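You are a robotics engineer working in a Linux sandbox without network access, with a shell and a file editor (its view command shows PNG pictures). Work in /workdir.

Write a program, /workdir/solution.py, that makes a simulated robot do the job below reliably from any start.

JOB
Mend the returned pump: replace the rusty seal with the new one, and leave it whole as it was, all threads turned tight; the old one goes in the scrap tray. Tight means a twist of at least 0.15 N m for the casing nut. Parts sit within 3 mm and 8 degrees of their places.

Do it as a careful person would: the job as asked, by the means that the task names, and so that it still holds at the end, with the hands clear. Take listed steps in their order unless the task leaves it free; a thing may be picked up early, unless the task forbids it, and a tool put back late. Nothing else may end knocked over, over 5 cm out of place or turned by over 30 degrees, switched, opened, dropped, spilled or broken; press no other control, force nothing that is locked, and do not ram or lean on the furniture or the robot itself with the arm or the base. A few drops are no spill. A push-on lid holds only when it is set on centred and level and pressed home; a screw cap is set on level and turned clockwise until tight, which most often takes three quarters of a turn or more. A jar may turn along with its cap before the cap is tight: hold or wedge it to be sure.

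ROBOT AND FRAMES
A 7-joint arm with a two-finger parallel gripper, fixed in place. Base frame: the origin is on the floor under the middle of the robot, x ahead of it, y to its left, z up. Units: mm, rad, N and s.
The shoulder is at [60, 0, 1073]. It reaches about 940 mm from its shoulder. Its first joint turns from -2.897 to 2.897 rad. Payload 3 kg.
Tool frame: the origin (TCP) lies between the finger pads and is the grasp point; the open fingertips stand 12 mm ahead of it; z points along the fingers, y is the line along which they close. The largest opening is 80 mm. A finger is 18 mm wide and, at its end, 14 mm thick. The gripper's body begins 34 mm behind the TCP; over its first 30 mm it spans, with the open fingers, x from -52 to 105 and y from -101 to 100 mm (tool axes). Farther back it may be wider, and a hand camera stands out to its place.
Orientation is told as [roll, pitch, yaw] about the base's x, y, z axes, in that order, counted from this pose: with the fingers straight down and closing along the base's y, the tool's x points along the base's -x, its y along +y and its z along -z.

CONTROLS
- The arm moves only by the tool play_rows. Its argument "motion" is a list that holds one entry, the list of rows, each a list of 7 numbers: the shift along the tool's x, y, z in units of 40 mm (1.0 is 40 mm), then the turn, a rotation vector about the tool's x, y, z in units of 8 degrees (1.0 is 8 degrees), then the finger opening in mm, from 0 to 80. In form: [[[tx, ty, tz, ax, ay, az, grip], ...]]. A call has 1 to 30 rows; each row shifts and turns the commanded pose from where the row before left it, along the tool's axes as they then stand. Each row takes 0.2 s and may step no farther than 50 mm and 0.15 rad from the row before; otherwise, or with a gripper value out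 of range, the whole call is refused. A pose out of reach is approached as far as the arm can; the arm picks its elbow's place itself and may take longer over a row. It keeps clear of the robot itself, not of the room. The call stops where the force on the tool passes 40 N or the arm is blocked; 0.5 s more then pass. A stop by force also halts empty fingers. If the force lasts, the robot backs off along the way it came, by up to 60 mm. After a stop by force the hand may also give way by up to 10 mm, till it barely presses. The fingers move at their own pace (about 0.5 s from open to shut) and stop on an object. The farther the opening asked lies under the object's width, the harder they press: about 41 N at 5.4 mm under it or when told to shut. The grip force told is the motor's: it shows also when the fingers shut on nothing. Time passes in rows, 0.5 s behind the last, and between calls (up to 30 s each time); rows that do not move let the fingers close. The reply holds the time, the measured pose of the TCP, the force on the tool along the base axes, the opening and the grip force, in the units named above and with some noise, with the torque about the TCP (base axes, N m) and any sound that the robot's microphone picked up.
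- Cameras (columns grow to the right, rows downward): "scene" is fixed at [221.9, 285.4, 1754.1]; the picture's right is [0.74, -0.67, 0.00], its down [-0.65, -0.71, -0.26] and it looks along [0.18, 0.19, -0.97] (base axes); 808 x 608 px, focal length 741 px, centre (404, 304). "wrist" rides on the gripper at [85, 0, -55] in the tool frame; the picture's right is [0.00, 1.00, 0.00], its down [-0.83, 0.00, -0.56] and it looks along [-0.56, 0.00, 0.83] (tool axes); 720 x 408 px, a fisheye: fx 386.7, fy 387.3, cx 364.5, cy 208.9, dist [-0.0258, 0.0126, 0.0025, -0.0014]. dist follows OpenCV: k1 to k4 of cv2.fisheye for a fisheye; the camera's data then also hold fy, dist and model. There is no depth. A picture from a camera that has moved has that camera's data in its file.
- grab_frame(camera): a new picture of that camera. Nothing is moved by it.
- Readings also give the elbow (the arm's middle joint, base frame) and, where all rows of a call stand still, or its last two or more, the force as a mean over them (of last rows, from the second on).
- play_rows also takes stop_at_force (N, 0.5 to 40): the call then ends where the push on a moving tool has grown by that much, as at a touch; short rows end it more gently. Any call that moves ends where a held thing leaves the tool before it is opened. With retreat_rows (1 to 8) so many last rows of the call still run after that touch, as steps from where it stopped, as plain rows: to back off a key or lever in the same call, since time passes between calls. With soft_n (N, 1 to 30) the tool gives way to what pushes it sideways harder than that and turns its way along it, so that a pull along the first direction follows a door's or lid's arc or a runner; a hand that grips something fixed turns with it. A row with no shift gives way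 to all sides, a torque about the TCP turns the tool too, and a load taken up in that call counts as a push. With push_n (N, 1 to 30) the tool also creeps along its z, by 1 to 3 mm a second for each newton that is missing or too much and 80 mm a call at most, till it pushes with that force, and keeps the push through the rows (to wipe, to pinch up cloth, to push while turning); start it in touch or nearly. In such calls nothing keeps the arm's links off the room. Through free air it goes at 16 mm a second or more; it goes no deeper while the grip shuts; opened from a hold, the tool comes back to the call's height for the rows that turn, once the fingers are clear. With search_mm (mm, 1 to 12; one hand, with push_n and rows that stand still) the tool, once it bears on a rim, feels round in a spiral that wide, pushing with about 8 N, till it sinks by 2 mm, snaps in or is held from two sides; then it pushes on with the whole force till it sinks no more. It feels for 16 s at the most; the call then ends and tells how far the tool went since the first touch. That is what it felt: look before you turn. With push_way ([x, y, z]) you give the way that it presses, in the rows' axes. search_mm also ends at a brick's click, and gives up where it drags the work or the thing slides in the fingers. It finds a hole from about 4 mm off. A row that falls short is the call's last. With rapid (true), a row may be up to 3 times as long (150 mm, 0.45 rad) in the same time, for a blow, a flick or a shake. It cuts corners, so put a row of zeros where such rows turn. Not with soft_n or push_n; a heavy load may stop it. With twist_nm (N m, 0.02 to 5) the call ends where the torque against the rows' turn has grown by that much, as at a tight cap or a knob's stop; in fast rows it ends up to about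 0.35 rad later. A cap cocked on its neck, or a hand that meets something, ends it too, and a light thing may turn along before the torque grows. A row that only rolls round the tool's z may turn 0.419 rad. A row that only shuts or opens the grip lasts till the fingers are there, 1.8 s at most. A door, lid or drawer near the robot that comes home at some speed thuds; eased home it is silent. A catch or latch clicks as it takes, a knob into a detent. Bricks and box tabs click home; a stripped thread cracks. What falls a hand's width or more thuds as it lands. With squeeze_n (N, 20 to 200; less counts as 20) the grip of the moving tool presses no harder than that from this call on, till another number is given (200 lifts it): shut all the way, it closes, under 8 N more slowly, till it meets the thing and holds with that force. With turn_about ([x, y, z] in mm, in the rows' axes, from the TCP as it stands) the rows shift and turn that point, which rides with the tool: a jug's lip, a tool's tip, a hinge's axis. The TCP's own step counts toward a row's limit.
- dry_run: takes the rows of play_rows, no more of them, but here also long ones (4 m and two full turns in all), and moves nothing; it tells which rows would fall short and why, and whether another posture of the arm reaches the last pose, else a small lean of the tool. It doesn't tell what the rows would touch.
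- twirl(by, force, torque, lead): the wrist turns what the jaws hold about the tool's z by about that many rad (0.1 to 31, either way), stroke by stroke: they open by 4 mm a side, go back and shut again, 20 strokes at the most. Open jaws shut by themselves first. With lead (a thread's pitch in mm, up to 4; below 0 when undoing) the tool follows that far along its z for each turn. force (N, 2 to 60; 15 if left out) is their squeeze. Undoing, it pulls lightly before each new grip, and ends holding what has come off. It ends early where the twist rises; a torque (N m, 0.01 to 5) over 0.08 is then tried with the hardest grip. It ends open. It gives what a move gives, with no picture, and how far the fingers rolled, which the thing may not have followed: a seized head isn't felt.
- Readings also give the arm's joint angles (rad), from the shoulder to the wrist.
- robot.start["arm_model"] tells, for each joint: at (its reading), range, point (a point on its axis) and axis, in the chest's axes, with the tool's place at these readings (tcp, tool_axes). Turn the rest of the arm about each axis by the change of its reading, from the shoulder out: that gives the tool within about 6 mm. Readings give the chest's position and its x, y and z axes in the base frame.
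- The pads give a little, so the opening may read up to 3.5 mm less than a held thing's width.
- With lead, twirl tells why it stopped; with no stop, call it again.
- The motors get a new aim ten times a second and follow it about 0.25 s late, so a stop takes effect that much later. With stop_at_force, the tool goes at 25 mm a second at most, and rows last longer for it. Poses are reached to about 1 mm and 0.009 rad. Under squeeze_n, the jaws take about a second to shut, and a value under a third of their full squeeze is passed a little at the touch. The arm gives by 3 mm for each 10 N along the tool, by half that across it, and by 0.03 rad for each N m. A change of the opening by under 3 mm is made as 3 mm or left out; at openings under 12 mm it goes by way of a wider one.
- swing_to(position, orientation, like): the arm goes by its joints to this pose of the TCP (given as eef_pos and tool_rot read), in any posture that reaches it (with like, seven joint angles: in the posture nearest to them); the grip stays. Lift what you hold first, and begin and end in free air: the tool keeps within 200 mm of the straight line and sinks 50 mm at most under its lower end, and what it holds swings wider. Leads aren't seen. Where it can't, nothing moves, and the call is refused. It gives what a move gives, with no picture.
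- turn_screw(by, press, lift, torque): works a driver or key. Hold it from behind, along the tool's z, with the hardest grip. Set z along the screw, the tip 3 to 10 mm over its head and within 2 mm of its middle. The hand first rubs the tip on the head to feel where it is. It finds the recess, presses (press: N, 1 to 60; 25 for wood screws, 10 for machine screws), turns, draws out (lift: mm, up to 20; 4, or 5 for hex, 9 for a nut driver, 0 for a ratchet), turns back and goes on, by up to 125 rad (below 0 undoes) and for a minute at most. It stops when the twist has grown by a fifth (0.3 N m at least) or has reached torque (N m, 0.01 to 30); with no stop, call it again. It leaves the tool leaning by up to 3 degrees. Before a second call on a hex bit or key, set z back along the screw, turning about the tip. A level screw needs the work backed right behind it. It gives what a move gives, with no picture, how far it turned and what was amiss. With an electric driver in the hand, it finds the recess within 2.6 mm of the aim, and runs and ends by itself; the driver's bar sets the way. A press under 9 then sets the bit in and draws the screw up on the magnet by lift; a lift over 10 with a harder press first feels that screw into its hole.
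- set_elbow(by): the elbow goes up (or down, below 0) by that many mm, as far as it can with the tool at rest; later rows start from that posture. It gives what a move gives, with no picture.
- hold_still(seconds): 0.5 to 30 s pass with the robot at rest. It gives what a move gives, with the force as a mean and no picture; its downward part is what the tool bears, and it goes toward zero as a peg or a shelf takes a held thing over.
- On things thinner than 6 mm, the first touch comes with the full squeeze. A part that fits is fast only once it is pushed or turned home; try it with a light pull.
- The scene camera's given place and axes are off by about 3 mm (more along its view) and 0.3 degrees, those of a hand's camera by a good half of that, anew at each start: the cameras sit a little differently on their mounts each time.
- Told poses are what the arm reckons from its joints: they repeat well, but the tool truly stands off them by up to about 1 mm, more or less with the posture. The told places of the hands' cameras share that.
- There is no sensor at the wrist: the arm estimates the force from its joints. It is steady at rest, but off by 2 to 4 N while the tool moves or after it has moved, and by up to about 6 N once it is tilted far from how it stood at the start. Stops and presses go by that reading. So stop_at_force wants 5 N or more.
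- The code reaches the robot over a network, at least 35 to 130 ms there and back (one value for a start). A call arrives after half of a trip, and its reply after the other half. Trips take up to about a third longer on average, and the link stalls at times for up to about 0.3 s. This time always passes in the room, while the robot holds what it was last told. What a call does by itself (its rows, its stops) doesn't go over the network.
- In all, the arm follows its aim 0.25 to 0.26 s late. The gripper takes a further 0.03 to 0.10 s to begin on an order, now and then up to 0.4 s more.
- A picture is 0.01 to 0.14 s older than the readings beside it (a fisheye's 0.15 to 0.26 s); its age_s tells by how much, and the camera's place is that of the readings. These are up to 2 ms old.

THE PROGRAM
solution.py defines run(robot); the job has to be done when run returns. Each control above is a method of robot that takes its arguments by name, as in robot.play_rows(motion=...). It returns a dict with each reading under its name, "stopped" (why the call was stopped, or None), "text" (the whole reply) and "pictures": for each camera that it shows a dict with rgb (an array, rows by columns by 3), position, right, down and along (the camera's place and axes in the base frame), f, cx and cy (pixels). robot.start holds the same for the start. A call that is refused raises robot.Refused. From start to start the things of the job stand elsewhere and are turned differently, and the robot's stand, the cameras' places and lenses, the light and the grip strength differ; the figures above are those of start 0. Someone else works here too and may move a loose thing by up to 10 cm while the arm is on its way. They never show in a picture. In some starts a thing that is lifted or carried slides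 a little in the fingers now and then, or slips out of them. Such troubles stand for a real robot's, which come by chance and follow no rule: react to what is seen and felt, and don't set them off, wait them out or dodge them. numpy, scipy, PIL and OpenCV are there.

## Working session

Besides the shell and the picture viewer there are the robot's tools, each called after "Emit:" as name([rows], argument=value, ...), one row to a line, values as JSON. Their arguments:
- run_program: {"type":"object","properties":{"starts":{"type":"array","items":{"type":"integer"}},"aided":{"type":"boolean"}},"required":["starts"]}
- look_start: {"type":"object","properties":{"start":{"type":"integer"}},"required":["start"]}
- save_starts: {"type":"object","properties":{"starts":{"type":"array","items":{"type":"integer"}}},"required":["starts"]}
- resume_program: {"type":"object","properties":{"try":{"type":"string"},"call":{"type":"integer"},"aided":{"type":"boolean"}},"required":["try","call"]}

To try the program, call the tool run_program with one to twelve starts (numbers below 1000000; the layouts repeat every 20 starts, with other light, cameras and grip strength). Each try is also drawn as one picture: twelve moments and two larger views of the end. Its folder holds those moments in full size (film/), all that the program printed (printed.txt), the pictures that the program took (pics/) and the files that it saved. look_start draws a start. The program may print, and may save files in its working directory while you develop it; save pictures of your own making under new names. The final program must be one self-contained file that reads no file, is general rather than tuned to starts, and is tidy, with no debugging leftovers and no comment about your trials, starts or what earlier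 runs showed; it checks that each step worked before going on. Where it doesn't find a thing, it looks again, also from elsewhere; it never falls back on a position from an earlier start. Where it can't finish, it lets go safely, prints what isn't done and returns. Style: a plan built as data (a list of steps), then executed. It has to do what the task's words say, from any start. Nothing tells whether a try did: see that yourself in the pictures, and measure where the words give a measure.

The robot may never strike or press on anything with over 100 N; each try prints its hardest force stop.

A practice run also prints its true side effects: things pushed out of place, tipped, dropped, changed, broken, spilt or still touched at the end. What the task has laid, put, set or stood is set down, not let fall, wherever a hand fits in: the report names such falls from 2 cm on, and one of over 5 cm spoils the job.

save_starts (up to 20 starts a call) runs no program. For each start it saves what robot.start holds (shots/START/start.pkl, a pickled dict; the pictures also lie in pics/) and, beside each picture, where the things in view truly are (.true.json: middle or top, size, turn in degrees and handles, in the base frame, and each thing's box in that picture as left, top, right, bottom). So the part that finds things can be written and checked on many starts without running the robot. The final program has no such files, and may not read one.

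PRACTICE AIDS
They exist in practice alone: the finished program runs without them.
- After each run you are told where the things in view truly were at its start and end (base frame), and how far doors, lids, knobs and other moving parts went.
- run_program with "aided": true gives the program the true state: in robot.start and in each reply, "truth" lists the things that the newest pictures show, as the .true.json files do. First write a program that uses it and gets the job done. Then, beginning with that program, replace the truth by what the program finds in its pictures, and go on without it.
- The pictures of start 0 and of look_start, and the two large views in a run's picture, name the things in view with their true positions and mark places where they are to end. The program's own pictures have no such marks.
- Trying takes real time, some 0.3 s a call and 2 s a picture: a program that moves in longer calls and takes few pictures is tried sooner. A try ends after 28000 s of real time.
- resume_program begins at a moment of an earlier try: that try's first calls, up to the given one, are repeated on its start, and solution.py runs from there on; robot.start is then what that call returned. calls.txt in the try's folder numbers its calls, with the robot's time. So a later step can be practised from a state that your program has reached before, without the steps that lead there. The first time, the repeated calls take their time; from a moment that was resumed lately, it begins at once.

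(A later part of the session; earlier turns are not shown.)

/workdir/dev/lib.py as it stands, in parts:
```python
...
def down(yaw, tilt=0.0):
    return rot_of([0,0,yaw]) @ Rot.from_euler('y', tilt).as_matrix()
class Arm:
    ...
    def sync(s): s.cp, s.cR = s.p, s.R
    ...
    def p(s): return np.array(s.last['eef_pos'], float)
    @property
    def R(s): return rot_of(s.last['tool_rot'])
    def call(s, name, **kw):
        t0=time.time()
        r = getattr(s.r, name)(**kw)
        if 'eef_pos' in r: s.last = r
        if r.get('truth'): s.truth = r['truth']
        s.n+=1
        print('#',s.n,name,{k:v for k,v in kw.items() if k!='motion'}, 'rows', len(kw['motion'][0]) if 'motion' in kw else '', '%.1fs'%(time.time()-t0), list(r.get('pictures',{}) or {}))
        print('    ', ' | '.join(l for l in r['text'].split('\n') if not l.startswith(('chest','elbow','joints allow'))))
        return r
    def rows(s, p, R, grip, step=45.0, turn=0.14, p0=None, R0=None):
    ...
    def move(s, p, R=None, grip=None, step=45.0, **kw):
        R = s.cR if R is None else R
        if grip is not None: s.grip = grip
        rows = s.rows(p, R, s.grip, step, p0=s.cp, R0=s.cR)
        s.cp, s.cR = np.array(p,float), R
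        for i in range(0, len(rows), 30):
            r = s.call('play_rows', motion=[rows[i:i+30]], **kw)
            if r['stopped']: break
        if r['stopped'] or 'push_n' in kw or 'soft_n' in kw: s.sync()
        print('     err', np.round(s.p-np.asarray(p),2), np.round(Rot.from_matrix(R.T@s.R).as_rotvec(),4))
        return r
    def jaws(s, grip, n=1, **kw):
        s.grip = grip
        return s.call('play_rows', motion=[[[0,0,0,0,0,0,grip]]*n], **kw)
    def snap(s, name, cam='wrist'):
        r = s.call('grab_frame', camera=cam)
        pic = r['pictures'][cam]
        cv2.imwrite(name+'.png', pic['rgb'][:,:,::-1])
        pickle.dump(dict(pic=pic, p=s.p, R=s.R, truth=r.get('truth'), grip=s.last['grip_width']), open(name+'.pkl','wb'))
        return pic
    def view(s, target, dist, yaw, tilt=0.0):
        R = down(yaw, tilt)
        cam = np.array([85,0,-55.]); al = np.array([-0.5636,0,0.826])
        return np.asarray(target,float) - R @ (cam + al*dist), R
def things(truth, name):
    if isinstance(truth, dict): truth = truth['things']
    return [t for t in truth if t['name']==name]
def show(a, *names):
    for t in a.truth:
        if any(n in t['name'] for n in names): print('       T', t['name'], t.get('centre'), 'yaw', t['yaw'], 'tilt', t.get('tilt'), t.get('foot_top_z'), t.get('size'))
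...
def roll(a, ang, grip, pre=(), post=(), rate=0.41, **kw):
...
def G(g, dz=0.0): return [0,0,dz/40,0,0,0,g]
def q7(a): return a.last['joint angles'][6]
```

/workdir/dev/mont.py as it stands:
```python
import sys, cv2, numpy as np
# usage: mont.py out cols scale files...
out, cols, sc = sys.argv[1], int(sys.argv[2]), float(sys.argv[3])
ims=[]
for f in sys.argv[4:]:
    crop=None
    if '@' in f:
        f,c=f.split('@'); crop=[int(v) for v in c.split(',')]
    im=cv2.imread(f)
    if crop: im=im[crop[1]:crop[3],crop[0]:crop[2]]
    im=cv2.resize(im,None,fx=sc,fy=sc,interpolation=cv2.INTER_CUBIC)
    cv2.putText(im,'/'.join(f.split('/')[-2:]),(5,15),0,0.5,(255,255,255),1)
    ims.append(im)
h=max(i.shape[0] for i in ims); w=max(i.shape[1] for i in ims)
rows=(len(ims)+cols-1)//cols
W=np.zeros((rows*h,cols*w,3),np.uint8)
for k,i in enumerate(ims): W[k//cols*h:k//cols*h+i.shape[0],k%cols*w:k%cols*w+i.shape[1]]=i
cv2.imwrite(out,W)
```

```bash
cd /workdir; d=runs/005_start19; grep -v -e '\[371.0' -e '\[430.0' -e ' err ' $d/printed.txt | sed -e 's/tool_rot/rot/; s/grip_width/w/; s/grip_force/gf/; s/joint angles/q/; s/eef_pos/p/; s/\[22.0, 22.0, 14.0\]//' | head -90
```

```text
[417.33333333 431.33333333 883.        ]
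# 1 play_rows {} rows 6 1.0s []
     t: 1.8 | p: [451.1, 466.0, 959.7] | rot: [0.002, 0.003, 0.785] | force: [-0.2, -1.1, 0.4] | moment: [0.1, -0.06, 0.13] | w: 33.9 | gf: 0.1 | q: [0.853, 0.304, 0.019, 1.962, -0.003, 0.88, 0.089]
# 2 play_rows {} rows 4 0.7s []
     t: 3.3 | p: [451.3, 465.1, 959.8] | rot: [0.003, 0.0, -0.531] | force: [-0.4, 0.1, -0.5] | moment: [-0.06, -0.25, -0.06] | w: 33.9 | gf: 0.1 | q: [0.988, 0.302, -0.122, 1.97, 0.049, 0.869, 1.368]
# 3 play_rows {'stop_at_force': 8} rows 2 1.5s []
     t: 6.7 | p: [451.1, 465.0, 890.0] | rot: [0.004, 0.0, -0.522] | force: [1.0, -0.8, 0.6] | moment: [0.07, -0.1, 0.25] | w: 33.9 | gf: 0.0 | q: [1.009, 0.417, -0.143, 2.002, 0.089, 0.724, 1.335]
# 4 grab_frame {'camera': 'wrist'} rows  1.1s ['wrist']
     taken
       T casing nut [451.0, 465.0, 883.0] yaw -45.0 tilt 0 [876.0, 890.0] 
# 5 play_rows {} rows 13 16.1s []
     t: 10.3 | p: [450.6, 464.8, 891.0] | rot: [0.001, 0.002, -2.407] | force: [0.7, -0.2, 1.0] | moment: [0.13, 0.13, 0.14] | w: 20.7 | gf: 32.1 | q: [0.298, 0.494, 0.602, 1.99, -0.398, 0.773, -2.742]
       T casing nut [451.0, 465.0, 884.0] yaw -153.0 tilt 0 [877.0, 891.0] 
# 6 play_rows {} rows 1 3.8s []
     t: 11.1 | p: [450.6, 464.8, 891.0] | rot: [0.001, 0.002, -2.409] | force: [1.2, 0.9, -4.5] | moment: [0.11, 0.14, 0.13] | w: 20.7 | gf: 32.3 | q: [0.298, 0.494, 0.602, 1.99, -0.396, 0.775, -2.742]
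       T casing nut [451.0, 465.0, 884.0] yaw -153.0 tilt 0 [877.0, 891.0] 
# 7 play_rows {} rows 1 4.2s []
     t: 11.9 | p: [450.6, 464.8, 891.0] | rot: [0.001, 0.002, -2.409] | force: [0.5, -0.9, 0.8] | moment: [0.08, 0.15, 0.12] | w: 20.7 | gf: 32.2 | q: [0.298, 0.494, 0.602, 1.988, -0.396, 0.775, -2.74]
# 8 play_rows {} rows 12 3.0s []
     t: 15.2 | p: [451.2, 465.2, 890.6] | rot: [0.002, -0.004, -0.536] | force: [-0.4, 0.0, 0.8] | moment: [-0.06, -0.09, 0.15] | w: 31.6 | gf: 0.1 | q: [0.997, 0.415, -0.127, 2.002, 0.073, 0.726, 1.36]
# 9 play_rows {} rows 13 13.5s []
     t: 18.6 | p: [450.7, 464.8, 891.6] | rot: [0.002, 0.0, -2.4] | force: [-2.4, -2.4, 0.4] | moment: [-0.19, 0.03, -0.09] | w: 20.7 | gf: 32.5 | q: [0.307, 0.49, 0.592, 1.988, -0.387, 0.775, -2.756]
       T casing nut [451.0, 465.0, 884.0] yaw 100.0 tilt 0 [877.0, 891.0] 
# 10 play_rows {} rows 1 4.2s []
     t: 19.5 | p: [450.7, 464.8, 891.6] | rot: [0.002, -0.002, -2.403] | force: [-1.8, -1.1, -4.0] | moment: [-0.18, 0.06, -0.1] | w: 20.7 | gf: 32.0 | q: [0.307, 0.49, 0.592, 1.988, -0.386, 0.777, -2.754]
       T casing nut [451.0, 465.0, 884.0] yaw 99.0 tilt 0 [877.0, 891.0] 
# 11 play_rows {} rows 1 3.8s []
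     t: 20.3 | p: [450.7, 464.8, 891.6] | rot: [0.002, 0.0, -2.403] | force: [-2.8, -2.5, 0.4] | moment: [-0.2, 0.07, -0.1] | w: 20.7 | gf: 32.0 | q: [0.309, 0.49, 0.592, 1.988, -0.387, 0.777, -2.754]
# 12 play_rows {} rows 12 4.7s []
     t: 24.1 | p: [450.7, 464.8, 891.0] | rot: [0.003, 0.004, -0.535] | force: [1.2, -0.6, -0.7] | moment: [-0.16, 0.22, -0.08] | w: 32.0 | gf: 0.0 | q: [1.002, 0.415, -0.134, 2.002, 0.087, 0.728, 1.349]
# 13 play_rows {} rows 13 15.0s []
     t: 27.6 | p: [450.5, 464.9, 891.7] | rot: [0.003, 0.0, -2.41] | force: [0.4, -1.9, 1.0] | moment: [0.22, 0.09, 0.07] | w: 20.7 | gf: 31.9 | q: [0.295, 0.494, 0.606, 1.988, -0.4, 0.778, -2.738]
       T casing nut [451.0, 465.0, 885.0] yaw -7.0 tilt 0 [878.0, 892.0] 
# 14 play_rows {} rows 1 3.6s []
     t: 28.4 | p: [450.5, 464.9, 891.7] | rot: [0.003, 0.0, -2.412] | force: [1.2, -0.6, -4.4] | moment: [0.22, 0.07, 0.05] | w: 20.7 | gf: 32.5 | q: [0.297, 0.494, 0.606, 1.988, -0.398, 0.778, -2.737]
       T casing nut [451.0, 465.0, 885.0] yaw -8.0 tilt 0 [878.0, 892.0] 
# 15 play_rows {} rows 1 3.5s []
     t: 29.2 | p: [450.5, 464.9, 891.7] | rot: [0.002, 0.0, -2.412] | force: [0.0, -2.0, 0.9] | moment: [0.23, 0.12, 0.04] | w: 20.7 | gf: 31.5 | q: [0.295, 0.494, 0.606, 1.988, -0.398, 0.778, -2.737]
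# 16 play_rows {} rows 12 3.5s []
     t: 32.5 | p: [450.9, 465.4, 892.2] | rot: [0.002, 0.002, -0.538] | force: [-0.1, -0.8, 0.4] | moment: [0.09, 0.07, -0.15] | w: 31.6 | gf: 0.1 | q: [0.986, 0.414, -0.119, 2.0, 0.073, 0.731, 1.36]
# 17 play_rows {} rows 13 14.1s []
     t: 35.9 | p: [450.9, 465.4, 893.0] | rot: [0.002, 0.004, -2.409] | force: [-0.1, -0.9, 1.1] | moment: [0.0, 0.02, -0.1] | w: 21.1 | gf: 32.0 | q: [0.307, 0.489, 0.593, 1.988, -0.387, 0.775, -2.747]
       T casing nut [451.0, 465.0, 886.0] yaw -116.0 tilt 0 [879.0, 893.0] 
# 18 play_rows {} rows 1 4.1s []
     t: 36.7 | p: [450.9, 465.4, 893.0] | rot: [0.002, 0.002, -2.409] | force: [0.4, -0.2, -4.1] | moment: [0.03, 0.01, -0.07] | w: 21.1 | gf: 32.0 | q: [0.305, 0.487, 0.593, 1.988, -0.386, 0.775, -2.747]
       T casing nut [451.0, 465.0, 886.0] yaw -116.0 tilt 0 [879.0, 893.0] 
# 19 play_rows {} rows 1 3.4s []
     t: 37.5 | p: [450.9, 465.4, 893.0] | rot: [0.002, 0.004, -2.409] | force: [-0.6, -1.5, 0.8] | moment: [0.0, 0.03, -0.07] | w: 21.1 | gf: 31.8 | q: [0.307, 0.489, 0.593, 1.988, -0.387, 0.775, -2.747]
# 20 play_rows {} rows 12 3.5s []
     t: 40.8 | p: [450.6, 465.5, 892.6] | rot: [0.002, 0.002, -0.532] | force: [0.3, -0.5, 0.0] | moment: [0.01, 0.01, -0.02] | w: 32.0 | gf: 0.0 | q: [1.0, 0.414, -0.133, 2.0, 0.082, 0.733, 1.349]
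# 21 play_rows {} rows 13 15.6s []
     t: 44.2 | p: [450.9, 465.4, 893.6] | rot: [0.002, 0.0, -2.407] | force: [0.9, -0.4, 1.1] | moment: [0.0, -0.1, 0.23] | w: 21.1 | gf: 31.8 | q: [0.288, 0.494, 0.614, 1.984, -0.4, 0.785, -2.742]
       T casing nut [451.0, 465.0, 886.0] yaw 136.0 tilt 0 [879.0, 893.0] 
# 22 play_rows {} rows 1 4.0s []
     t: 45.1 | p: [450.9, 465.4, 893.6] | rot: [0.002, -0.001, -2.409] | force: [1.5, 0.6, -4.5] | moment: [0.03, -0.12, 0.25] | w: 21.1 | gf: 32.0 | q: [0.288, 0.494, 0.614, 1.984, -0.4, 0.785, -2.74]
       T casing nut [451.0, 465.0, 886.0] yaw 136.0 tilt 0 [879.0, 893.0] 
# 23 play_rows {} rows 1 3.7s []
     t: 46.0 | p: [450.9, 465.4, 893.6] | rot: [0.002, 0.0, -2.409] | force: [0.3, -0.8, 0.5] | moment: [0.0, -0.1, 0.23] | w: 21.1 | gf: 32.3 | q: [0.288, 0.494, 0.614, 1.984, -0.4, 0.785, -2.74]
# 24 play_rows {} rows 12 3.0s []
     t: 49.3 | p: [450.4, 465.5, 893.1] | rot: [0.0, 0.005, -0.529] | force: [1.0, 0.1, -0.5] | moment: [-0.13, 0.26, 0.11] | w: 32.0 | gf: 0.0 | q: [0.998, 0.412, -0.131, 1.998, 0.084, 0.737, 1.344]
# 25 play_rows {} rows 13 12.3s []
     t: 52.7 | p: [450.9, 465.4, 893.9] | rot: [0.004, 0.0, -2.407] | force: [0.8, -0.3, -0.5] | moment: [-0.02, 0.2, -0.04] | w: 20.7 | gf: 32.3 | q: [0.297, 0.49, 0.606, 1.986, -0.394, 0.782, -2.745]
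       T casing nut [451.0, 465.0, 887.0] yaw 28.0 tilt 0 [880.0, 894.0] 
# 26 play_rows {} rows 1 2.5s []
     t: 53.5 | p: [450.9, 465.4, 893.9] | rot: [0.004, 0.0, -2.407] | force: [1.6, 0.6, -5.8] | moment: [0.0, 0.17, -0.02] | w: 20.7 | gf: 31.7 | q: [0.297, 0.49, 0.606, 1.986, -0.394, 0.782, -2.744]
       T casing nut [451.0, 465.0, 887.0] yaw 28.0 tilt 0 [880.0, 894.0] 
# 27 play_rows {} rows 1 2.4s []
     t: 54.4 | p: [450.9, 465.4, 893.9] | rot: [0.004, 0.0, -2.408] | force: [0.5, -0.8, -0.7] | moment: [-0.02, 0.2, -0.02] | w: 20.7 | gf: 32.0 | q: [0.297, 0.49, 0.606, 1.986, -0.394, 0.782, -2.744]
# 28 play_rows {} rows 12 3.2s []
     t: 57.6 | p: [451.1, 465.1, 894.7] | rot: [0.0, 0.005, -0.536] | force: [0.1, -0.2, -0.2] | moment: [-0.01, 0.04, -0.05] | w: 31.6 | gf: 0.1 | q: [0.979, 0.408, -0.112, 1.997, 0.072, 0.74, 1.358]
# 29 play_rows {} rows 13 12.4s []
     t: 61.1 | p: [450.7, 465.2, 895.1] | rot: [0.002, 0.0, -2.41] | force: [0.4, -0.2, -0.2] | moment: [-0.1, 0.25, 0.02] | w: 20.7 | gf: 32.2 | q: [0.307, 0.483, 0.593, 1.986, -0.38, 0.78, -2.751]
       T casing nut [451.0, 465.0, 888.0] yaw -80.0 tilt 0 [881.0, 895.0] 
# 30 play_rows {} rows 1 3.3s []
     t: 61.9 | p: [450.8, 465.2, 895.1] | rot: [0.002, 0.0, -2.41] | force: [1.0, 0.7, -5.6] | moment: [-0.06, 0.25, 0.02] | w: 20.7 | gf: 32.1 | q: [0.307, 0.483, 0.593, 1.988, -0.38, 0.78, -2.751]
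       T casing nut [451.0, 465.0, 888.0] yaw -80.0 tilt 0 [881.0, 895.0] 
# 31 play_rows {} rows 1 3.3s []
     t: 62.7 | p: [450.7, 465.2, 895.1] | rot: [0.002, 0.0, -2.41] | force: [0.0, -0.7, -0.4] | moment: [-0.1, 0.27, 0.01] | w: 20.7 | gf: 31.6 | q: [0.307, 0.483, 0.593, 1.986, -0.38, 0.782, -2.749]
# 32 play_rows {} rows 12 2.8s []
     t: 65.8 | p: [450.8, 464.7, 894.9] | rot: [0.002, 0.004, -0.538] | force: [0.1, -0.5, 1.2] | moment: [-0.11, -0.06, 0.05] | w: 32.0 | gf: 0.0 | q: [0.997, 0.407, -0.131, 2.002, 0.084, 0.735, 1.353]
# 33 play_rows {} rows 13 15.9s []
     t: 69.2 | p: [450.5, 465.0, 895.6] | rot: [0.003, 0.0, -2.41] | force: [1.5, -0.2, 0.1] | moment: [-0.15, 0.24, -0.04] | w: 20.7 | gf: 32.1 | q: [0.291, 0.487, 0.611, 1.986, -0.394, 0.785, -2.742]
       T casing nut [451.0, 465.0, 889.0] yaw 173.0 tilt 0 [882.0, 896.0] 
# 34 play_rows {} rows 1 3.5s []
     t: 70.0 | p: [450.5, 465.0, 895.6] | rot: [0.003, 0.0, -2.412] | force: [2.1, 1.0, -5.0] | moment: [-0.14, 0.22, -0.06] | w: 20.7 | gf: 31.5 | q: [0.291, 0.487, 0.611, 1.988, -0.393, 0.785, -2.74]
       T casing nut [451.0, 465.0, 889.0] yaw 173.0 tilt 0 [882.0, 896.0] 
# 35 play_rows {} rows 1 3.5s []
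     t: 70.9 | p: [450.5, 465.0, 895.6] | rot: [0.003, 0.0, -2.412] | force: [0.9, -0.3, 0.0] | moment: [-0.17, 0.24, -0.08] | w: 20.7 | gf: 32.0 | q: [0.291, 0.487, 0.611, 1.986, -0.394, 0.785, -2.738]
# 36 play_rows {} rows 12 2.6s []
     t: 73.9 | p: [450.7, 465.5, 894.9] | rot: [0.004, 0.0, -0.529] | force: [0.6, -0.2, 0.4] | moment: [0.07, -0.01, -0.05] | w: 31.6 | gf: 0.0 | q: [1.005, 0.408, -0.138, 2.002, 0.082, 0.733, 1.346]
```

```bash
cd /workdir; python3 - <<'EOF'
s=open('dev/lib.py').read()
s=s.replace("print('    ', ' | '.join(l for l in r['text'].split('\\n') if not l.startswith(('chest','elbow','joints allow'))))",
"tx=' | '.join(l for l in r['text'].split('\\n') if not l.startswith(('chest','elbow','joints allow')))\n        for x,y in (('tool_rot','rot'),('grip_width','w'),('grip_force','gf'),('joint angles','q'),('eef_pos','p'),('moment','m'),(', ',' ')): tx=tx.replace(x,y)\n        print('    ', tx)")
s=s.replace("        print('     err', np.round(s.p-np.asarray(p),2), np.round(Rot.from_matrix(R.T@s.R).as_rotvec(),4))\n","")
s+='''
def stroke(a, ang, opening, dz):
    n = int(np.ceil(abs(ang)/0.415)); w=float(ang/n/np.radians(8))
    rows=[G(0)]+[[0,0,0,0,0,w,0]]*n+[G(opening)]+[[0,0,0,0,0,-w,opening]]*n+[G(opening,dz)]
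    r=a.call('play_rows', motion=[rows]); a.cp=a.cp+a.cR@[0,0,dz]; a.grip=opening
    if r['stopped']: a.sync()
def unscrew(a, xy, z, opening, strokes=7):
    a.move([xy[0],xy[1],z+60],grip=opening)
    roll(a, 1.6-q7(a), opening)
    a.move([xy[0],xy[1],z], stop_at_force=8)
    for k in range(strokes): stroke(a,-4.8,opening,-0.76)
    for k in range(5):
        roll(a, -4.8, 0, pre=[G(0)], post=[G(0,-0.76)])
        z0=a.p[2]; p=a.cp
        a.move(p+[0,0,3])
        if a.p[2]-z0>1.5: break
        a.move(p)
        roll(a, 4.8, opening, pre=[G(opening)])
    a.move(a.cp+[0,0,35], stop_at_force=12)
'''
open('dev/lib.py','w').write(s)
EOF
cat > dev/e5.py <<'EOF'
def run(robot):
    a = Arm(robot)
    nuts = np.array([t['centre'] for t in things(a.truth,'casing nut')],float)
    c = nuts.mean(0); print(c)
    u=np.array([1,-1,0])/2**.5; v=np.array([1,1,0])/2**.5
    R = down(np.pi/4)
    for i,n in enumerate(nuts):
        a.move([n[0],n[1],960],R,33)
        unscrew(a,n,890,33); show(a,'nut')
        roll(a,0.1-q7(a),0)
        s=c+u*(180+45*i)-v*60
        a.move([s[0],s[1],935],R)
        a.move([s[0],s[1],762],R)
        a.move([s[0],s[1],750],R,stop_at_force=6); show(a,'nut')
        a.jaws(33)
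        a.move([s[0],s[1],950],R); show(a,'nut')
    a.move([c[0],c[1],950],R,50); a.snap('c0')
    a.move([c[0],c[1],891],R,stop_at_force=8); a.snap('c1')
    a.jaws(0); show(a,'cover')
    a.move([c[0],c[1],960],R,stop_at_force=15); show(a,'cover'); a.snap('c2'); a.snap('c2s','scene')
    a.move([c[0],c[1],990],R)
    s=c-u*190+v*70
    a.move([s[0],s[1],990],R)
    a.move([s[0],s[1],815],R)
    a.move([s[0],s[1],795],R,stop_at_force=6); show(a,'cover')
    a.jaws(60)
    a.move([s[0],s[1],990],R)
    c[2]=860
    a.move(*a.view(c, 190, np.pi/4)); a.snap('near0'); show(a,'')
    a.move(*a.view(c, 190, np.pi/4, 0.55)); a.snap('top')
    a.move(*a.view(c, 280, 2.0, -0.3))
    a.move(*a.view(c, 230, 2.0, -0.85)); a.snap('side')
    a.move(*a.view(c, 280, 2.0, -0.3))
    a.move([c[0],c[1],960],R); show(a,'')
EOF
cat dev/lib.py dev/e5.py > solution.py
```

```text
(no output)
```

Emit:
run_program(starts=[19], aided=true)

```text
start 19: the program ran to its end; ended at 266 s after 95 calls; force stops 0; side effects: none; picture: runs/006_start19/film.png
truly, at the start (base frame, mm): new seal middle [238.0, 534.0, 747.0], turned 18.0 degrees; casing cover middle [425.0, 439.0, 862.0], turned -45.0 degrees; casing nut middle [451.0, 465.0, 883.0], turned -45.0 degrees; casing nut middle [371.0, 444.0, 883.0], turned -45.0 degrees; casing nut middle [430.0, 385.0, 883.0], turned -45.0 degrees; scrap top [636.0, 368.0, 744.0], turned -45.0 degrees; returned pump middle [417.0, 431.0, 818.0], turned -45.0 degrees; scrap tray middle [636.0, 368.0, 754.0], turned -45.0 degrees; seal change leaflet middle [532.0, 711.0, 873.0], turned -29.0 degrees
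truly, at the end (base frame, mm): new seal middle [238.0, 534.0, 747.0], turned 18.0 degrees; vaned impeller middle [417.0, 431.0, 850.0], turned -43.0 degrees; casing cover middle [340.0, 624.0, 772.0], turned -42.0 degrees; impeller clip middle [417.0, 431.0, 862.0], turned -43.0 degrees; casing nut middle [503.0, 262.0, 747.0], turned 37.0 degrees; casing nut middle [533.0, 228.0, 747.0], turned 33.0 degrees; casing nut middle [567.0, 198.0, 747.0], turned 27.0 degrees; rusty seal middle [417.0, 431.0, 838.0], turned -43.0 degrees; scrap top [636.0, 368.0, 744.0], turned -45.0 degrees; returned pump middle [417.0, 431.0, 818.0], turned -43.0 degrees; scrap tray middle [636.0, 368.0, 754.0], turned -45.0 degrees; seal change leaflet middle [532.0, 711.0, 873.0], turned -29.0 degrees
, 754.0] yaw -45.0 tilt 0 [740.0, 768.0] [130.0, 100.0, 28.0]
       T seal change leaflet [532.0, 711.0, 873.0] yaw -29.0 tilt 0 [740.0, 1005.0] [420.0, 193.0, 265.0]
# 89 play_rows {} rows 4 1.0s []
     t: 257.0 | p: [441.0 455.8 959.1] | rot: [-0.002 0.551 0.782] | force: [0.4 1.4 -0.2] | m: [-0.11 0.1 -0.14] | w: 59.7 | gf: 0.1 | q: [0.429 0.689 0.579 1.435 -0.246 1.667 0.262]
# 90 grab_frame {'camera': 'wrist'} rows  0.8s ['wrist']
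     taken
# 91 play_rows {} rows 11 1.5s []
     t: 259.9 | p: [467.7 320.7 1007.7] | rot: [-0.003 -0.302 2.0] | force: [0.4 -0.1 -0.6] | m: [0.05 0.04 0.22] | w: 59.7 | gf: 0.1 | q: [-0.19 -0.035 0.778 2.292 0.428 0.869 -1.689]
# 92 play_rows {} rows 4 1.0s []
     t: 261.4 | p: [471.0 312.5 916.4] | rot: [0.0 -0.854 2.0] | force: [-0.3 -0.9 -1.6] | m: [0.17 -0.01 0.11] | w: 59.7 | gf: 0.1 | q: [-0.332 0.305 0.784 2.313 0.913 0.853 -2.278]
# 93 grab_frame {'camera': 'wrist'} rows  1.0s ['wrist']
     taken
# 94 play_rows {} rows 4 0.8s []
     t: 262.9 | p: [467.6 320.0 1007.8] | rot: [-0.002 -0.293 1.993] | force: [-0.3 -1.7 -0.4] | m: [0.18 0.13 -0.03] | w: 59.7 | gf: 0.1 | q: [-0.206 -0.038 0.796 2.293 0.421 0.869 -1.676]
# 95 play_rows {} rows 9 1.4s []
     t: 265.5 | p: [417.0 431.5 961.2] | rot: [-0.005 0.0 0.782] | force: [1.8 -0.6 0.5] | m: [0.15 0.39 0.02] | w: 59.7 | gf: 0.1 | q: [0.134 0.237 0.766 2.147 -0.227 0.836 0.257]
       T new seal [238.0, 534.0, 747.0] yaw 18.0 tilt 0 [740.0, 754.0] [25.0, 25.0, 14.0]
       T vaned impeller [417.0, 431.0, 850.0] yaw -43.0 tilt 0 [845.0, 856.0] [56.0, 56.0, 11.0]
       T casing cover [340.0, 624.0, 772.0] yaw -42.0 tilt 0 [740.0, 804.0] [101.0, 91.0, 64.0]
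       T impeller clip [417.0, 431.0, 862.0] yaw -43.0 tilt 0 [856.0, 868.0] [18.0, 18.0, 12.0]
       T casing nut [503.0, 262.0, 747.0] yaw 37.0 tilt 0 [740.0, 754.0] [22.0, 22.0, 14.0]
       T casing nut [533.0, 228.0, 747.0] yaw 33.0 tilt 0 [740.0, 754.0] [22.0, 22.0, 14.0]
       T casing nut [567.0, 198.0, 747.0] yaw 27.0 tilt 0 [740.0, 754.0] [22.0, 22.0, 14.0]
       T rusty seal [417.0, 431.0, 838.0] yaw -43.0 tilt 0 [831.0, 845.0] [25.0, 25.0, 14.0]
       T scrap None yaw -45.0 tilt None None [124.0, 94.0]
       T returned pump [417.0, 431.0, 818.0] yaw -43.0 tilt 0 [746.0, 891.0] [105.0, 112.0, 145.0]
       T scrap tray [636.0, 368.0, 754.0] yaw -45.0 tilt 0 [740.0, 768.0] [130.0, 100.0, 28.0]
       T seal change leaflet [532.0, 711.0, 873.0] yaw -29.0 tilt 0 [740.0, 1005.0] [420.0, 193.0, 265.0]
```

```bash
cd /workdir; d=runs/006_start19; python3 dev/mont.py /tmp/a.png 2 2.4 $d/{near0,top,side,c1}.png@170,40,560,340;  grep -n -A22 '^# 7[2-9] ' $d/printed.txt | cut -d: -f2- | cut -c1-200 | head -40
```

```text
# 72 play_rows {} rows 5 1.0s []
 235.1 | p: [565.6 197.9 950.4] | rot: [0.0 -0.003 0.782] | force: [0.6 0.2 1.1] | m: [-0.18 0.01 -0.22] | w: 32.8 | gf: 0.1 | q: [-0.101 0.162 0.478 2.222 -0.105 0.777 -0.337]
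170-       T casing nut [503.0, 262.0, 747.0] yaw 37.0 tilt 0 [740.0, 754.0] [22.0, 22.0, 14.0]
171-       T casing nut [533.0, 228.0, 747.0] yaw 33.0 tilt 0 [740.0, 754.0] [22.0, 22.0, 14.0]
172-       T casing nut [567.0, 198.0, 747.0] yaw 27.0 tilt 0 [740.0, 754.0] [22.0, 22.0, 14.0]
# 73 play_rows {} rows 7 1.3s []
 237.1 | p: [416.7 431.5 950.6] | rot: [-0.004 -0.002 0.782] | force: [1.4 -1.3 0.3] | m: [0.18 0.06 -0.13] | w: 49.5 | gf: 0.1 | q: [0.253 0.234 0.641 2.157 -0.197 0.805 0.237]
# 74 grab_frame {'camera': 'wrist'} rows  1.0s ['wrist']
176-     taken
# 75 play_rows {'stop_at_force': 8} rows 2 1.6s []
 240.3 | p: [416.4 431.2 891.1] | rot: [0.0 -0.002 0.782] | force: [0.4 0.1 0.9] | m: [-0.05 -0.05 0.08] | w: 49.5 | gf: 0.1 | q: [0.3 0.354 0.579 2.18 -0.307 0.682 0.311]
# 76 grab_frame {'camera': 'wrist'} rows  0.8s ['wrist']
180-     taken
# 77 play_rows {} rows 1 2.4s []
 241.4 | p: [416.7 430.7 890.6] | rot: [-0.002 -0.003 0.782] | force: [1.8 -1.7 1.0] | mean force: [1.18 -1.12 0.99] | m: [-0.1 -0.11 0.07] | w: 25.7 | gf: 32.8 | q: [0.3 0.354 0.579 2.18 -0.307 0.682
183-       T casing cover [425.0, 439.0, 862.0] yaw -43.0 tilt 0 [830.0, 894.0] [101.0, 91.0, 64.0]
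# 78 play_rows {'stop_at_force': 15} rows 2 7.1s []
 244.8 | p: [416.8 431.5 960.1] | rot: [0.0 -0.002 0.782] | force: [0.2 0.2 -5.2] | m: [-0.2 -0.03 -0.16] | w: 25.7 | gf: 31.5 | q: [0.255 0.213 0.639 2.152 -0.173 0.822 0.218]
186-       T casing cover [425.0, 440.0, 931.0] yaw -43.0 tilt 0 [899.0, 963.0] [101.0, 91.0, 64.0]
# 79 grab_frame {'camera': 'wrist'} rows  0.9s ['wrist']
188-     taken
 'scene'} rows  0.8s ['scene']
190-     taken
191-# 81 play_rows {} rows 1 0.9s []
 246.0 | p: [416.8 430.9 990.1] | rot: [0.0 -0.002 0.782] | force: [0.1 0.1 -5.3] | m: [0.01 0.17 0.03] | w: 25.7 | gf: 31.5 | q: [0.243 0.159 0.653 2.128 -0.124 0.89 0.185]
193-# 82 play_rows {} rows 5 1.8s []
 247.6 | p: [332.0 615.7 989.6] | rot: [0.002 -0.002 0.788] | force: [1.2 -0.7 -4.5] | m: [-0.02 -0.08 0.15] | w: 25.7 | gf: 32.0 | q: [0.597 0.552 0.674 1.641 -0.379 1.082 0.592]
195-# 83 play_rows {} rows 4 1.9s []
 249.2 | p: [331.7 614.9 814.7] | rot: [0.003 -0.002 0.789] | force: [0.3 -0.8 -4.3] | m: [0.07 0.06 0.13] | w: 25.7 | gf: 32.4 | q: [0.695 0.805 0.522 1.689 -0.527 0.789 0.675]
 6} rows 1 1.7s []
 250.8 | p: [331.9 615.2 801.3] | rot: [0.002 -0.002 0.787] | force: [0.5 -1.7 -2.4] | m: [0.02 0.09 0.03] | w: 25.7 | gf: 31.5 | q: [0.709 0.831 0.506 1.677 -0.538 0.775 0.681] | stopped in row 1: th
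199-       T casing cover [340.0, 624.0, 772.0] yaw -42.0 tilt 0 [740.0, 804.0] [101.0, 91.0, 64.0]
200-# 85 play_rows {} rows 1 0.6s []
 251.8 | p: [331.9 615.2 801.4] | rot: [0.002 -0.002 0.787] | force: [0.4 -0.9 0.1] | mean force: [0.43 -1.05 -0.43] | m: [0.03 -0.02 0.04] | w: 59.7 | gf: 0.1 | q: [0.709 0.831 0.506 1.677 -0.538 0.7
202-# 86 play_rows {} rows 5 0.8s []
 253.4 | p: [332.1 614.7 990.2] | rot: [0.0 -0.002 0.787] | force: [1.0 -0.5 -0.4] | m: [-0.07 0.12 0.13] | w: 59.7 | gf: 0.1 | q: [0.627 0.536 0.635 1.646 -0.351 1.075 0.576]
204-# 87 play_rows {} rows 5 0.9s []
 255.2 | p: [401.8 416.2 962.5] | rot: [0.002 -0.002 0.787] | force: [-0.5 0.0 -0.6] | m: [-0.11 0.06 0.0] | w: 59.7 | gf: 0.0 | q: [0.251 0.138 0.637 2.229 -0.112 0.801 0.175]
 'wrist'} rows  0.8s ['wrist']
207-     taken
```

View /tmp/a.png

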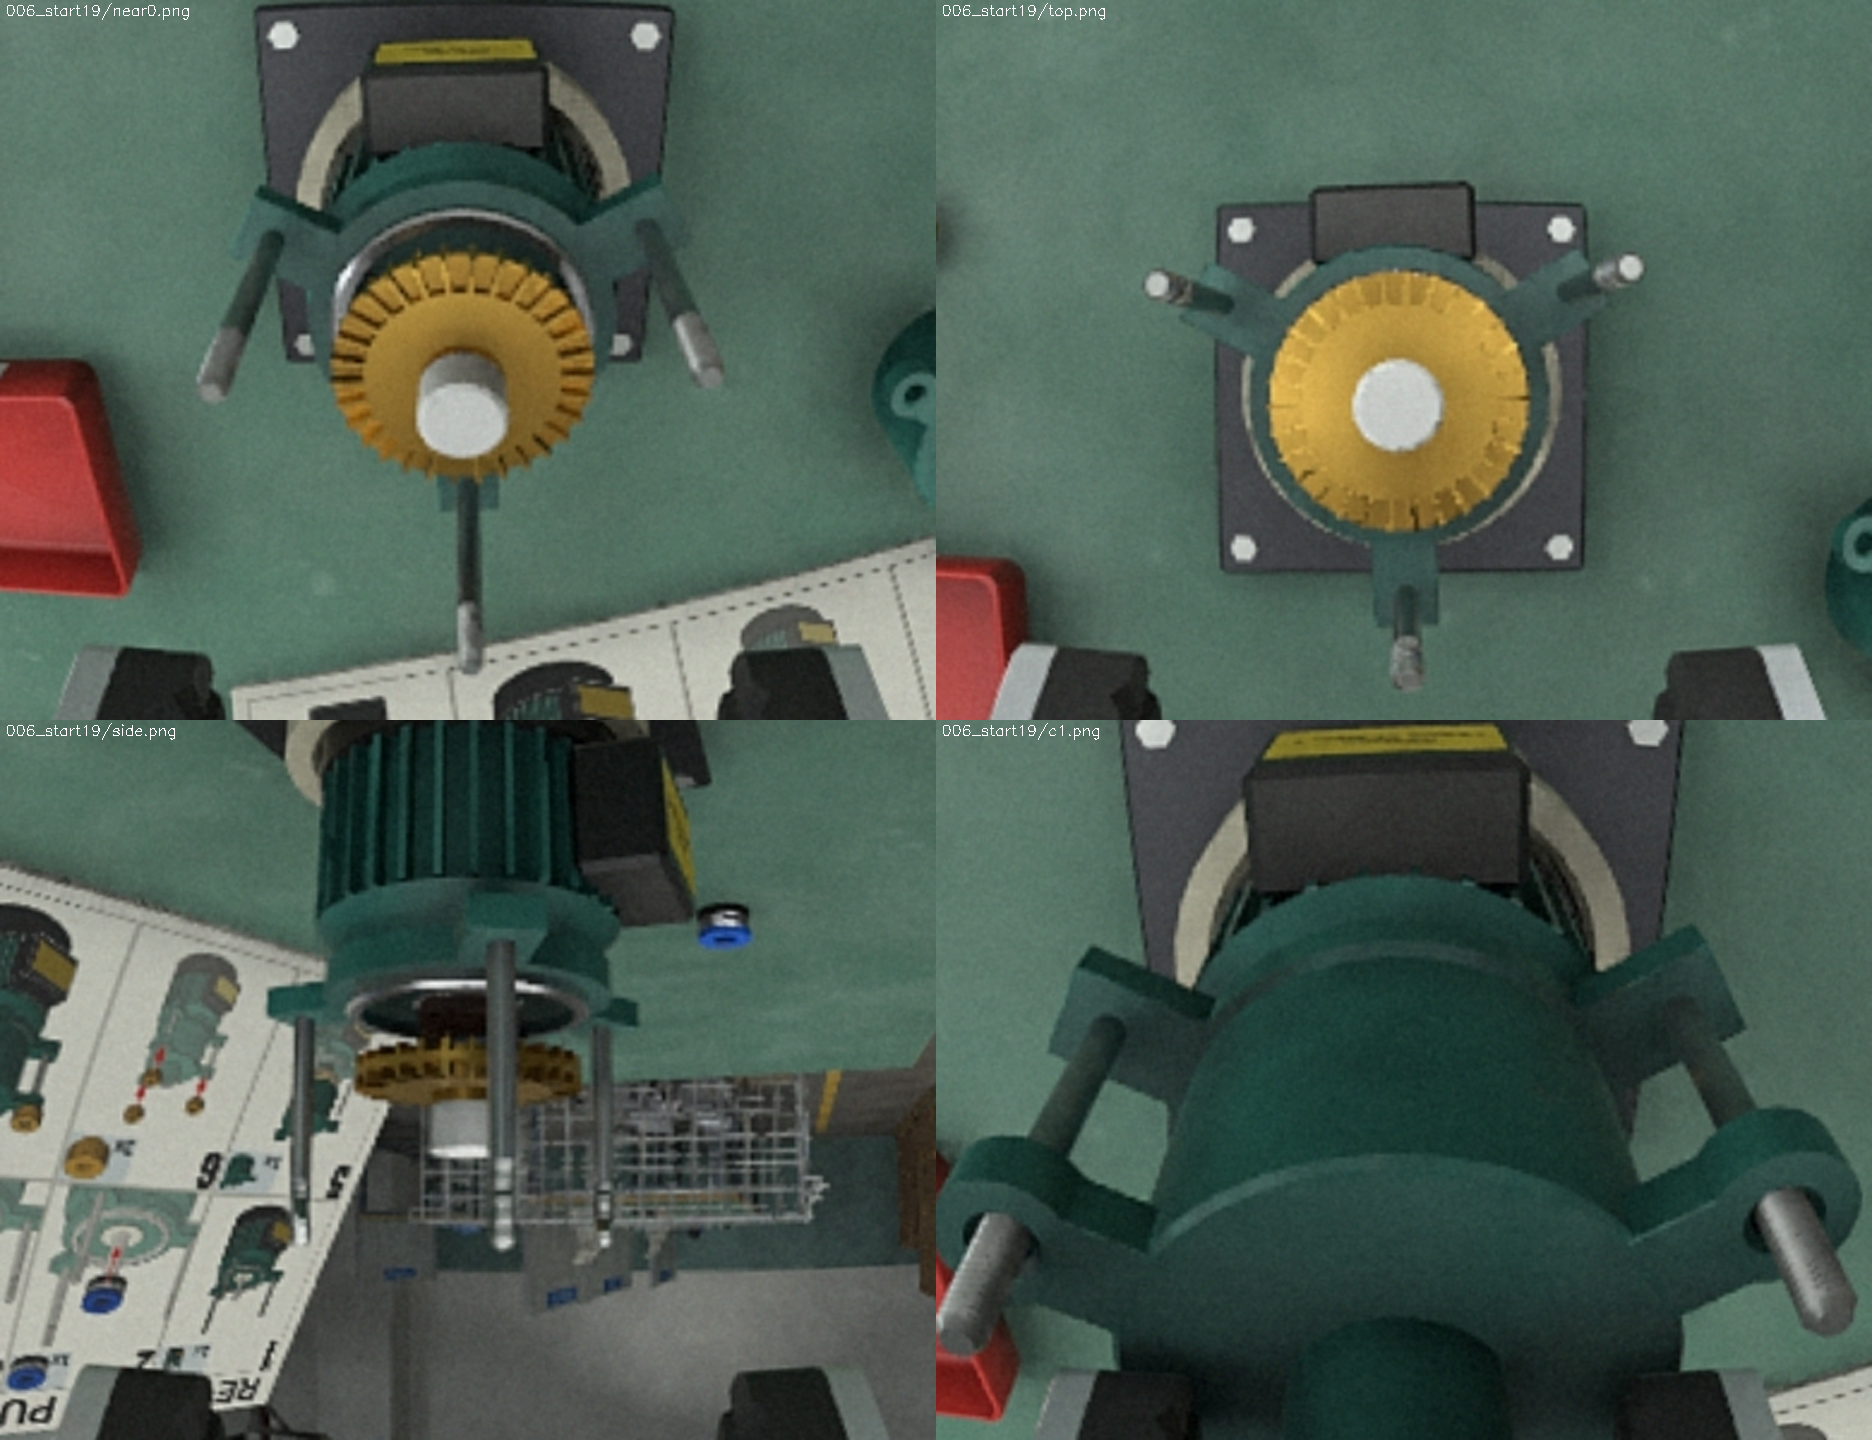

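```bash
cd /workdir; cat > dev/e6.py <<'EOF'
def run(robot):
    a = Arm(robot)
    sc = robot.start['pictures']['scene']
    P = sc['position'] + sc['along']*430 - sc['down']*0
    al=sc['along']; az=np.arctan2(al[1],al[0]); print(P,al,az)
    P=np.array([560,90,1130.])
    d=P+[0,0,60]-sc['position']; az=np.arctan2(d[1],d[0]); el=np.arctan2(-d[2],np.hypot(d[0],d[1]))
    h=np.array([-np.sin(az),np.cos(az),0])
    T=Rot.from_rotvec(h*el).as_matrix()
    for i,y in enumerate((az-np.pi/2, az)):
        a.move(P, T@down(y), 36); a.snap('h%d'%i,'scene')
    a.move(P, down(az-np.pi/2), 36)
    T=Rot.from_rotvec(h*(el-1.2)).as_matrix()
EOF
cat dev/lib.py dev/e6.py > solution.py
```

```text
(no output)
```

Emit:
run_program(starts=[19], aided=true)

```text
start 19: the program ran to its end; ended at 9 s after 5 calls; force stops 0; side effects: none; picture: runs/007_start19/film.png
truly, at the start (base frame, mm): new seal middle [238.0, 534.0, 747.0], turned 18.0 degrees; casing cover middle [425.0, 439.0, 862.0], turned -45.0 degrees; casing nut middle [451.0, 465.0, 883.0], turned -45.0 degrees; casing nut middle [371.0, 444.0, 883.0], turned -45.0 degrees; casing nut middle [430.0, 385.0, 883.0], turned -45.0 degrees; scrap top [636.0, 368.0, 744.0], turned -45.0 degrees; returned pump middle [417.0, 431.0, 818.0], turned -45.0 degrees; scrap tray middle [636.0, 368.0, 754.0], turned -45.0 degrees; seal change leaflet middle [532.0, 711.0, 873.0], turned -29.0 degrees
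truly, at the end (base frame, mm): new seal middle [238.0, 534.0, 747.0], turned 18.0 degrees; casing cover middle [425.0, 439.0, 862.0], turned -45.0 degrees; casing nut middle [451.0, 465.0, 883.0], turned -45.0 degrees; casing nut middle [371.0, 444.0, 883.0], turned -45.0 degrees; casing nut middle [430.0, 385.0, 883.0], turned -45.0 degrees; scrap top [636.0, 368.0, 744.0], turned -45.0 degrees
[ 574.593   77.985 1122.963] [-0.4149  0.7495 -0.5159] 2.0763755579797416
# 1 play_rows {} rows 9 1.0s []
     t: 2.4 | p: [560.5 89.6 1129.8] | rot: [-0.377 0.002 0.525] | force: [0.9 -0.4 0.8] | m: [-0.13 0.17 -0.14] | w: 35.9 | gf: 0.1 | q: [0.597 -0.213 -0.283 2.183 -0.476 1.129 -0.009]
# 2 grab_frame {'camera': 'scene'} rows  0.6s ['scene']
     taken
# 3 play_rows {} rows 12 1.1s []
     t: 5.6 | p: [560.0 90.0 1129.5] | rot: [0.003 0.381 2.098] | force: [0.3 -1.6 -0.2] | m: [-0.02 0.05 -0.08] | w: 35.9 | gf: 0.1 | q: [0.759 -0.225 -0.431 2.182 -0.517 1.145 -1.55]
# 4 grab_frame {'camera': 'scene'} rows  0.6s ['scene']
     taken
# 5 play_rows {} rows 12 1.0s []
     t: 8.8 | p: [560.2 89.6 1129.9] | rot: [0.004 0.0 0.517] | force: [-0.1 0.7 0.7] | m: [-0.02 0.09 0.0] | w: 35.9 | gf: 0.0 | q: [0.609 -0.171 -0.407 2.094 -0.07 1.206 -0.284]
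```

```bash
cd /workdir; d=$(ls -d runs/007*); python3 - <<EOF
import pickle,cv2,numpy as np
out=[]
for i in range(2):
    s=pickle.load(open('$d/h%d.pkl'%i,'rb')); pic=s['pic']; im=cv2.resize(pic['rgb'][:,:,::-1].copy(),None,fx=2,fy=2,interpolation=cv2.INTER_CUBIC)
    def pr(x):
        d=s['p']+s['R']@np.array(x,float)-pic['position']; z=d@pic['along']
        return (int(2*(pic['cx']+pic['f']*(d@pic['right'])/z)),int(2*(pic['cy']+pic['f']*(d@pic['down'])/z)))
    for t in range(-120,121,20):
        for z in range(-180,21,20):
            q=pr([t,0,z] if i==0 else [0,t,z]); cv2.circle(im,q,2,(0,0,255) if t and z else (0,255,255),-1)
    c=pr([0,0,-70]); out.append(im[max(0,c[1]-430):c[1]+430,max(0,c[0]-450):c[0]+450])
h=min(o.shape[0] for o in out)
cv2.imwrite('/tmp/a.png',np.hstack([o[:h] for o in out]))
EOF
```

```text
(no output)
```

View /tmp/a.png

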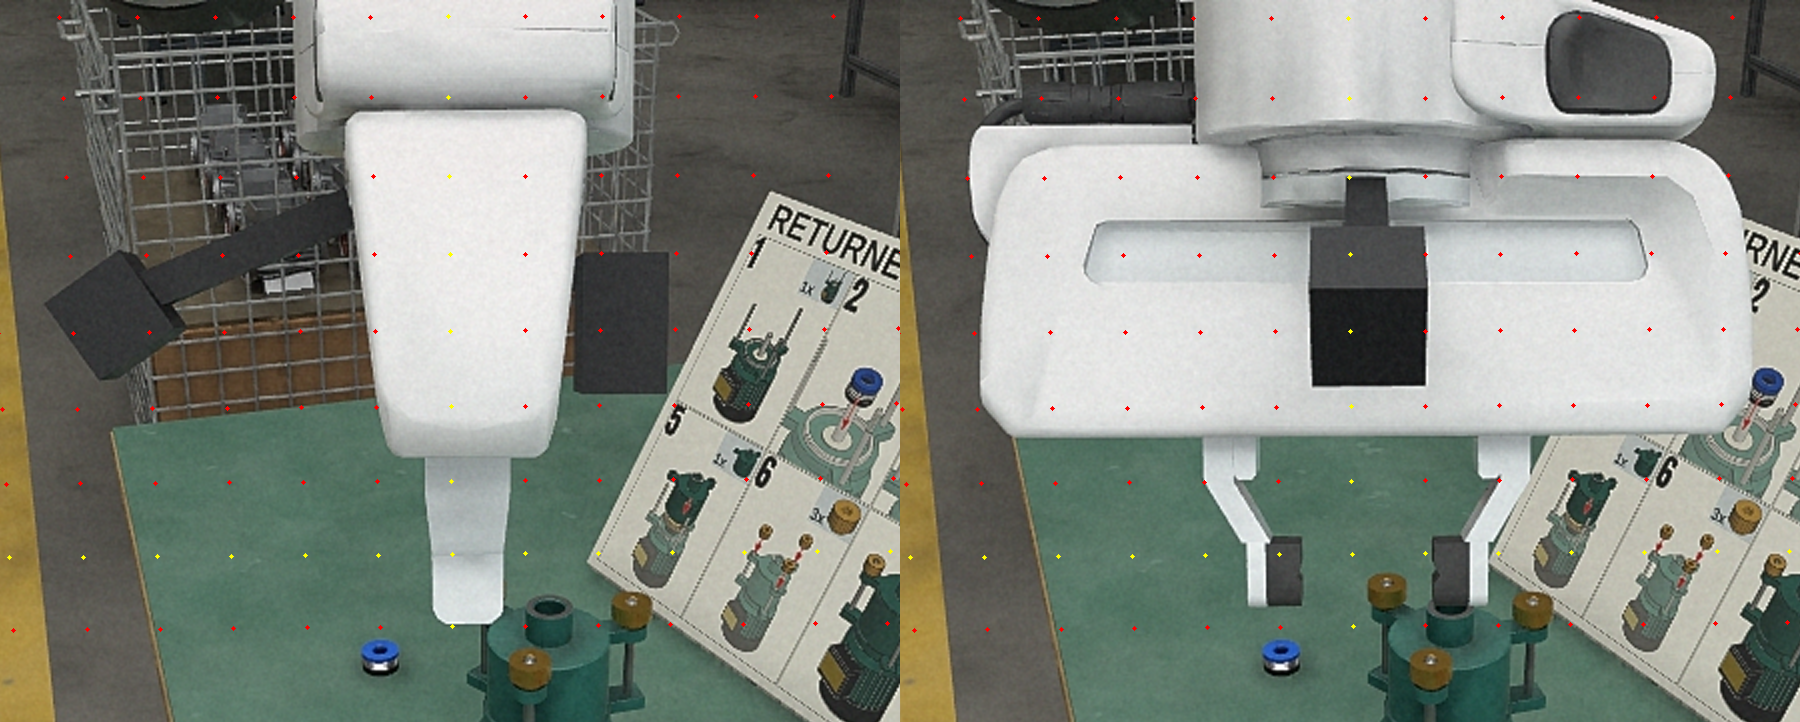

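```bash
cd /workdir; cat > dev/e7.py <<'EOF'
def run(robot):
    a = Arm(robot); a.grip=60
    c = np.array([417.2,431.3,0])
    u=np.array([1,-1,0])/2**.5; v=np.array([1,1,0])/2**.5
    R = down(np.radians(107))
    def Z(p,z): return np.array([p[0],p[1],z],float)
    def park(s,z,op,name):
        a.move(Z(s,940),R); a.move(Z(s,z+10)); a.move(Z(s,z-6),stop_at_force=5); show(a,name); a.jaws(op); a.move(Z(s,z+60)); a.snap('p_'+name); a.move(Z(s,940)); show(a,name)
    a.move(Z(c,920),R,30); a.move(Z(c,869.5),stop_at_force=6); a.snap('k0')
    a.jaws(0); show(a,'clip','pump')
    for k in range(6):
        a.move(a.cp+[0,0,2.5]); show(a,'clip','pump')
    a.move(Z(c,930)); a.snap('k1')
    park(c+u*130-v*110,753.5,30,'clip')
    a.move(*a.view(Z(c,856), 170, np.radians(107))); a.snap('i_near')
    a.move(*a.view(Z(c,856), 190, np.pi/4, 0.55)); a.snap('i_top')
    a.move(Z(c,940),R,70); a.move(Z(c,880)); a.move(Z(c,855),stop_at_force=6); a.snap('i0')
    a.jaws(0); show(a,'vaned','pump')
    for k in range(4):
        a.move(a.cp+[0,0,2.5]); show(a,'vaned','pump')
    a.move(Z(c,930),stop_at_force=15); a.snap('i1')
    park(c-u*170-v*130,752,70,'vaned')
    a.move(*a.view(Z(c,846), 170, np.radians(107))); a.snap('s_near')
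    a.move(*a.view(Z(c,846), 190, np.pi/4, 0.55)); a.snap('s_top')
    a.move(Z(c,940),R,36); a.move(Z(c,865)); a.move(Z(c,846),stop_at_force=6); a.snap('s0'); show(a,'rusty','pump'); a.snap('s0s','scene')
EOF
cat dev/lib.py dev/e7.py > solution.py
```

```text
(no output)
```

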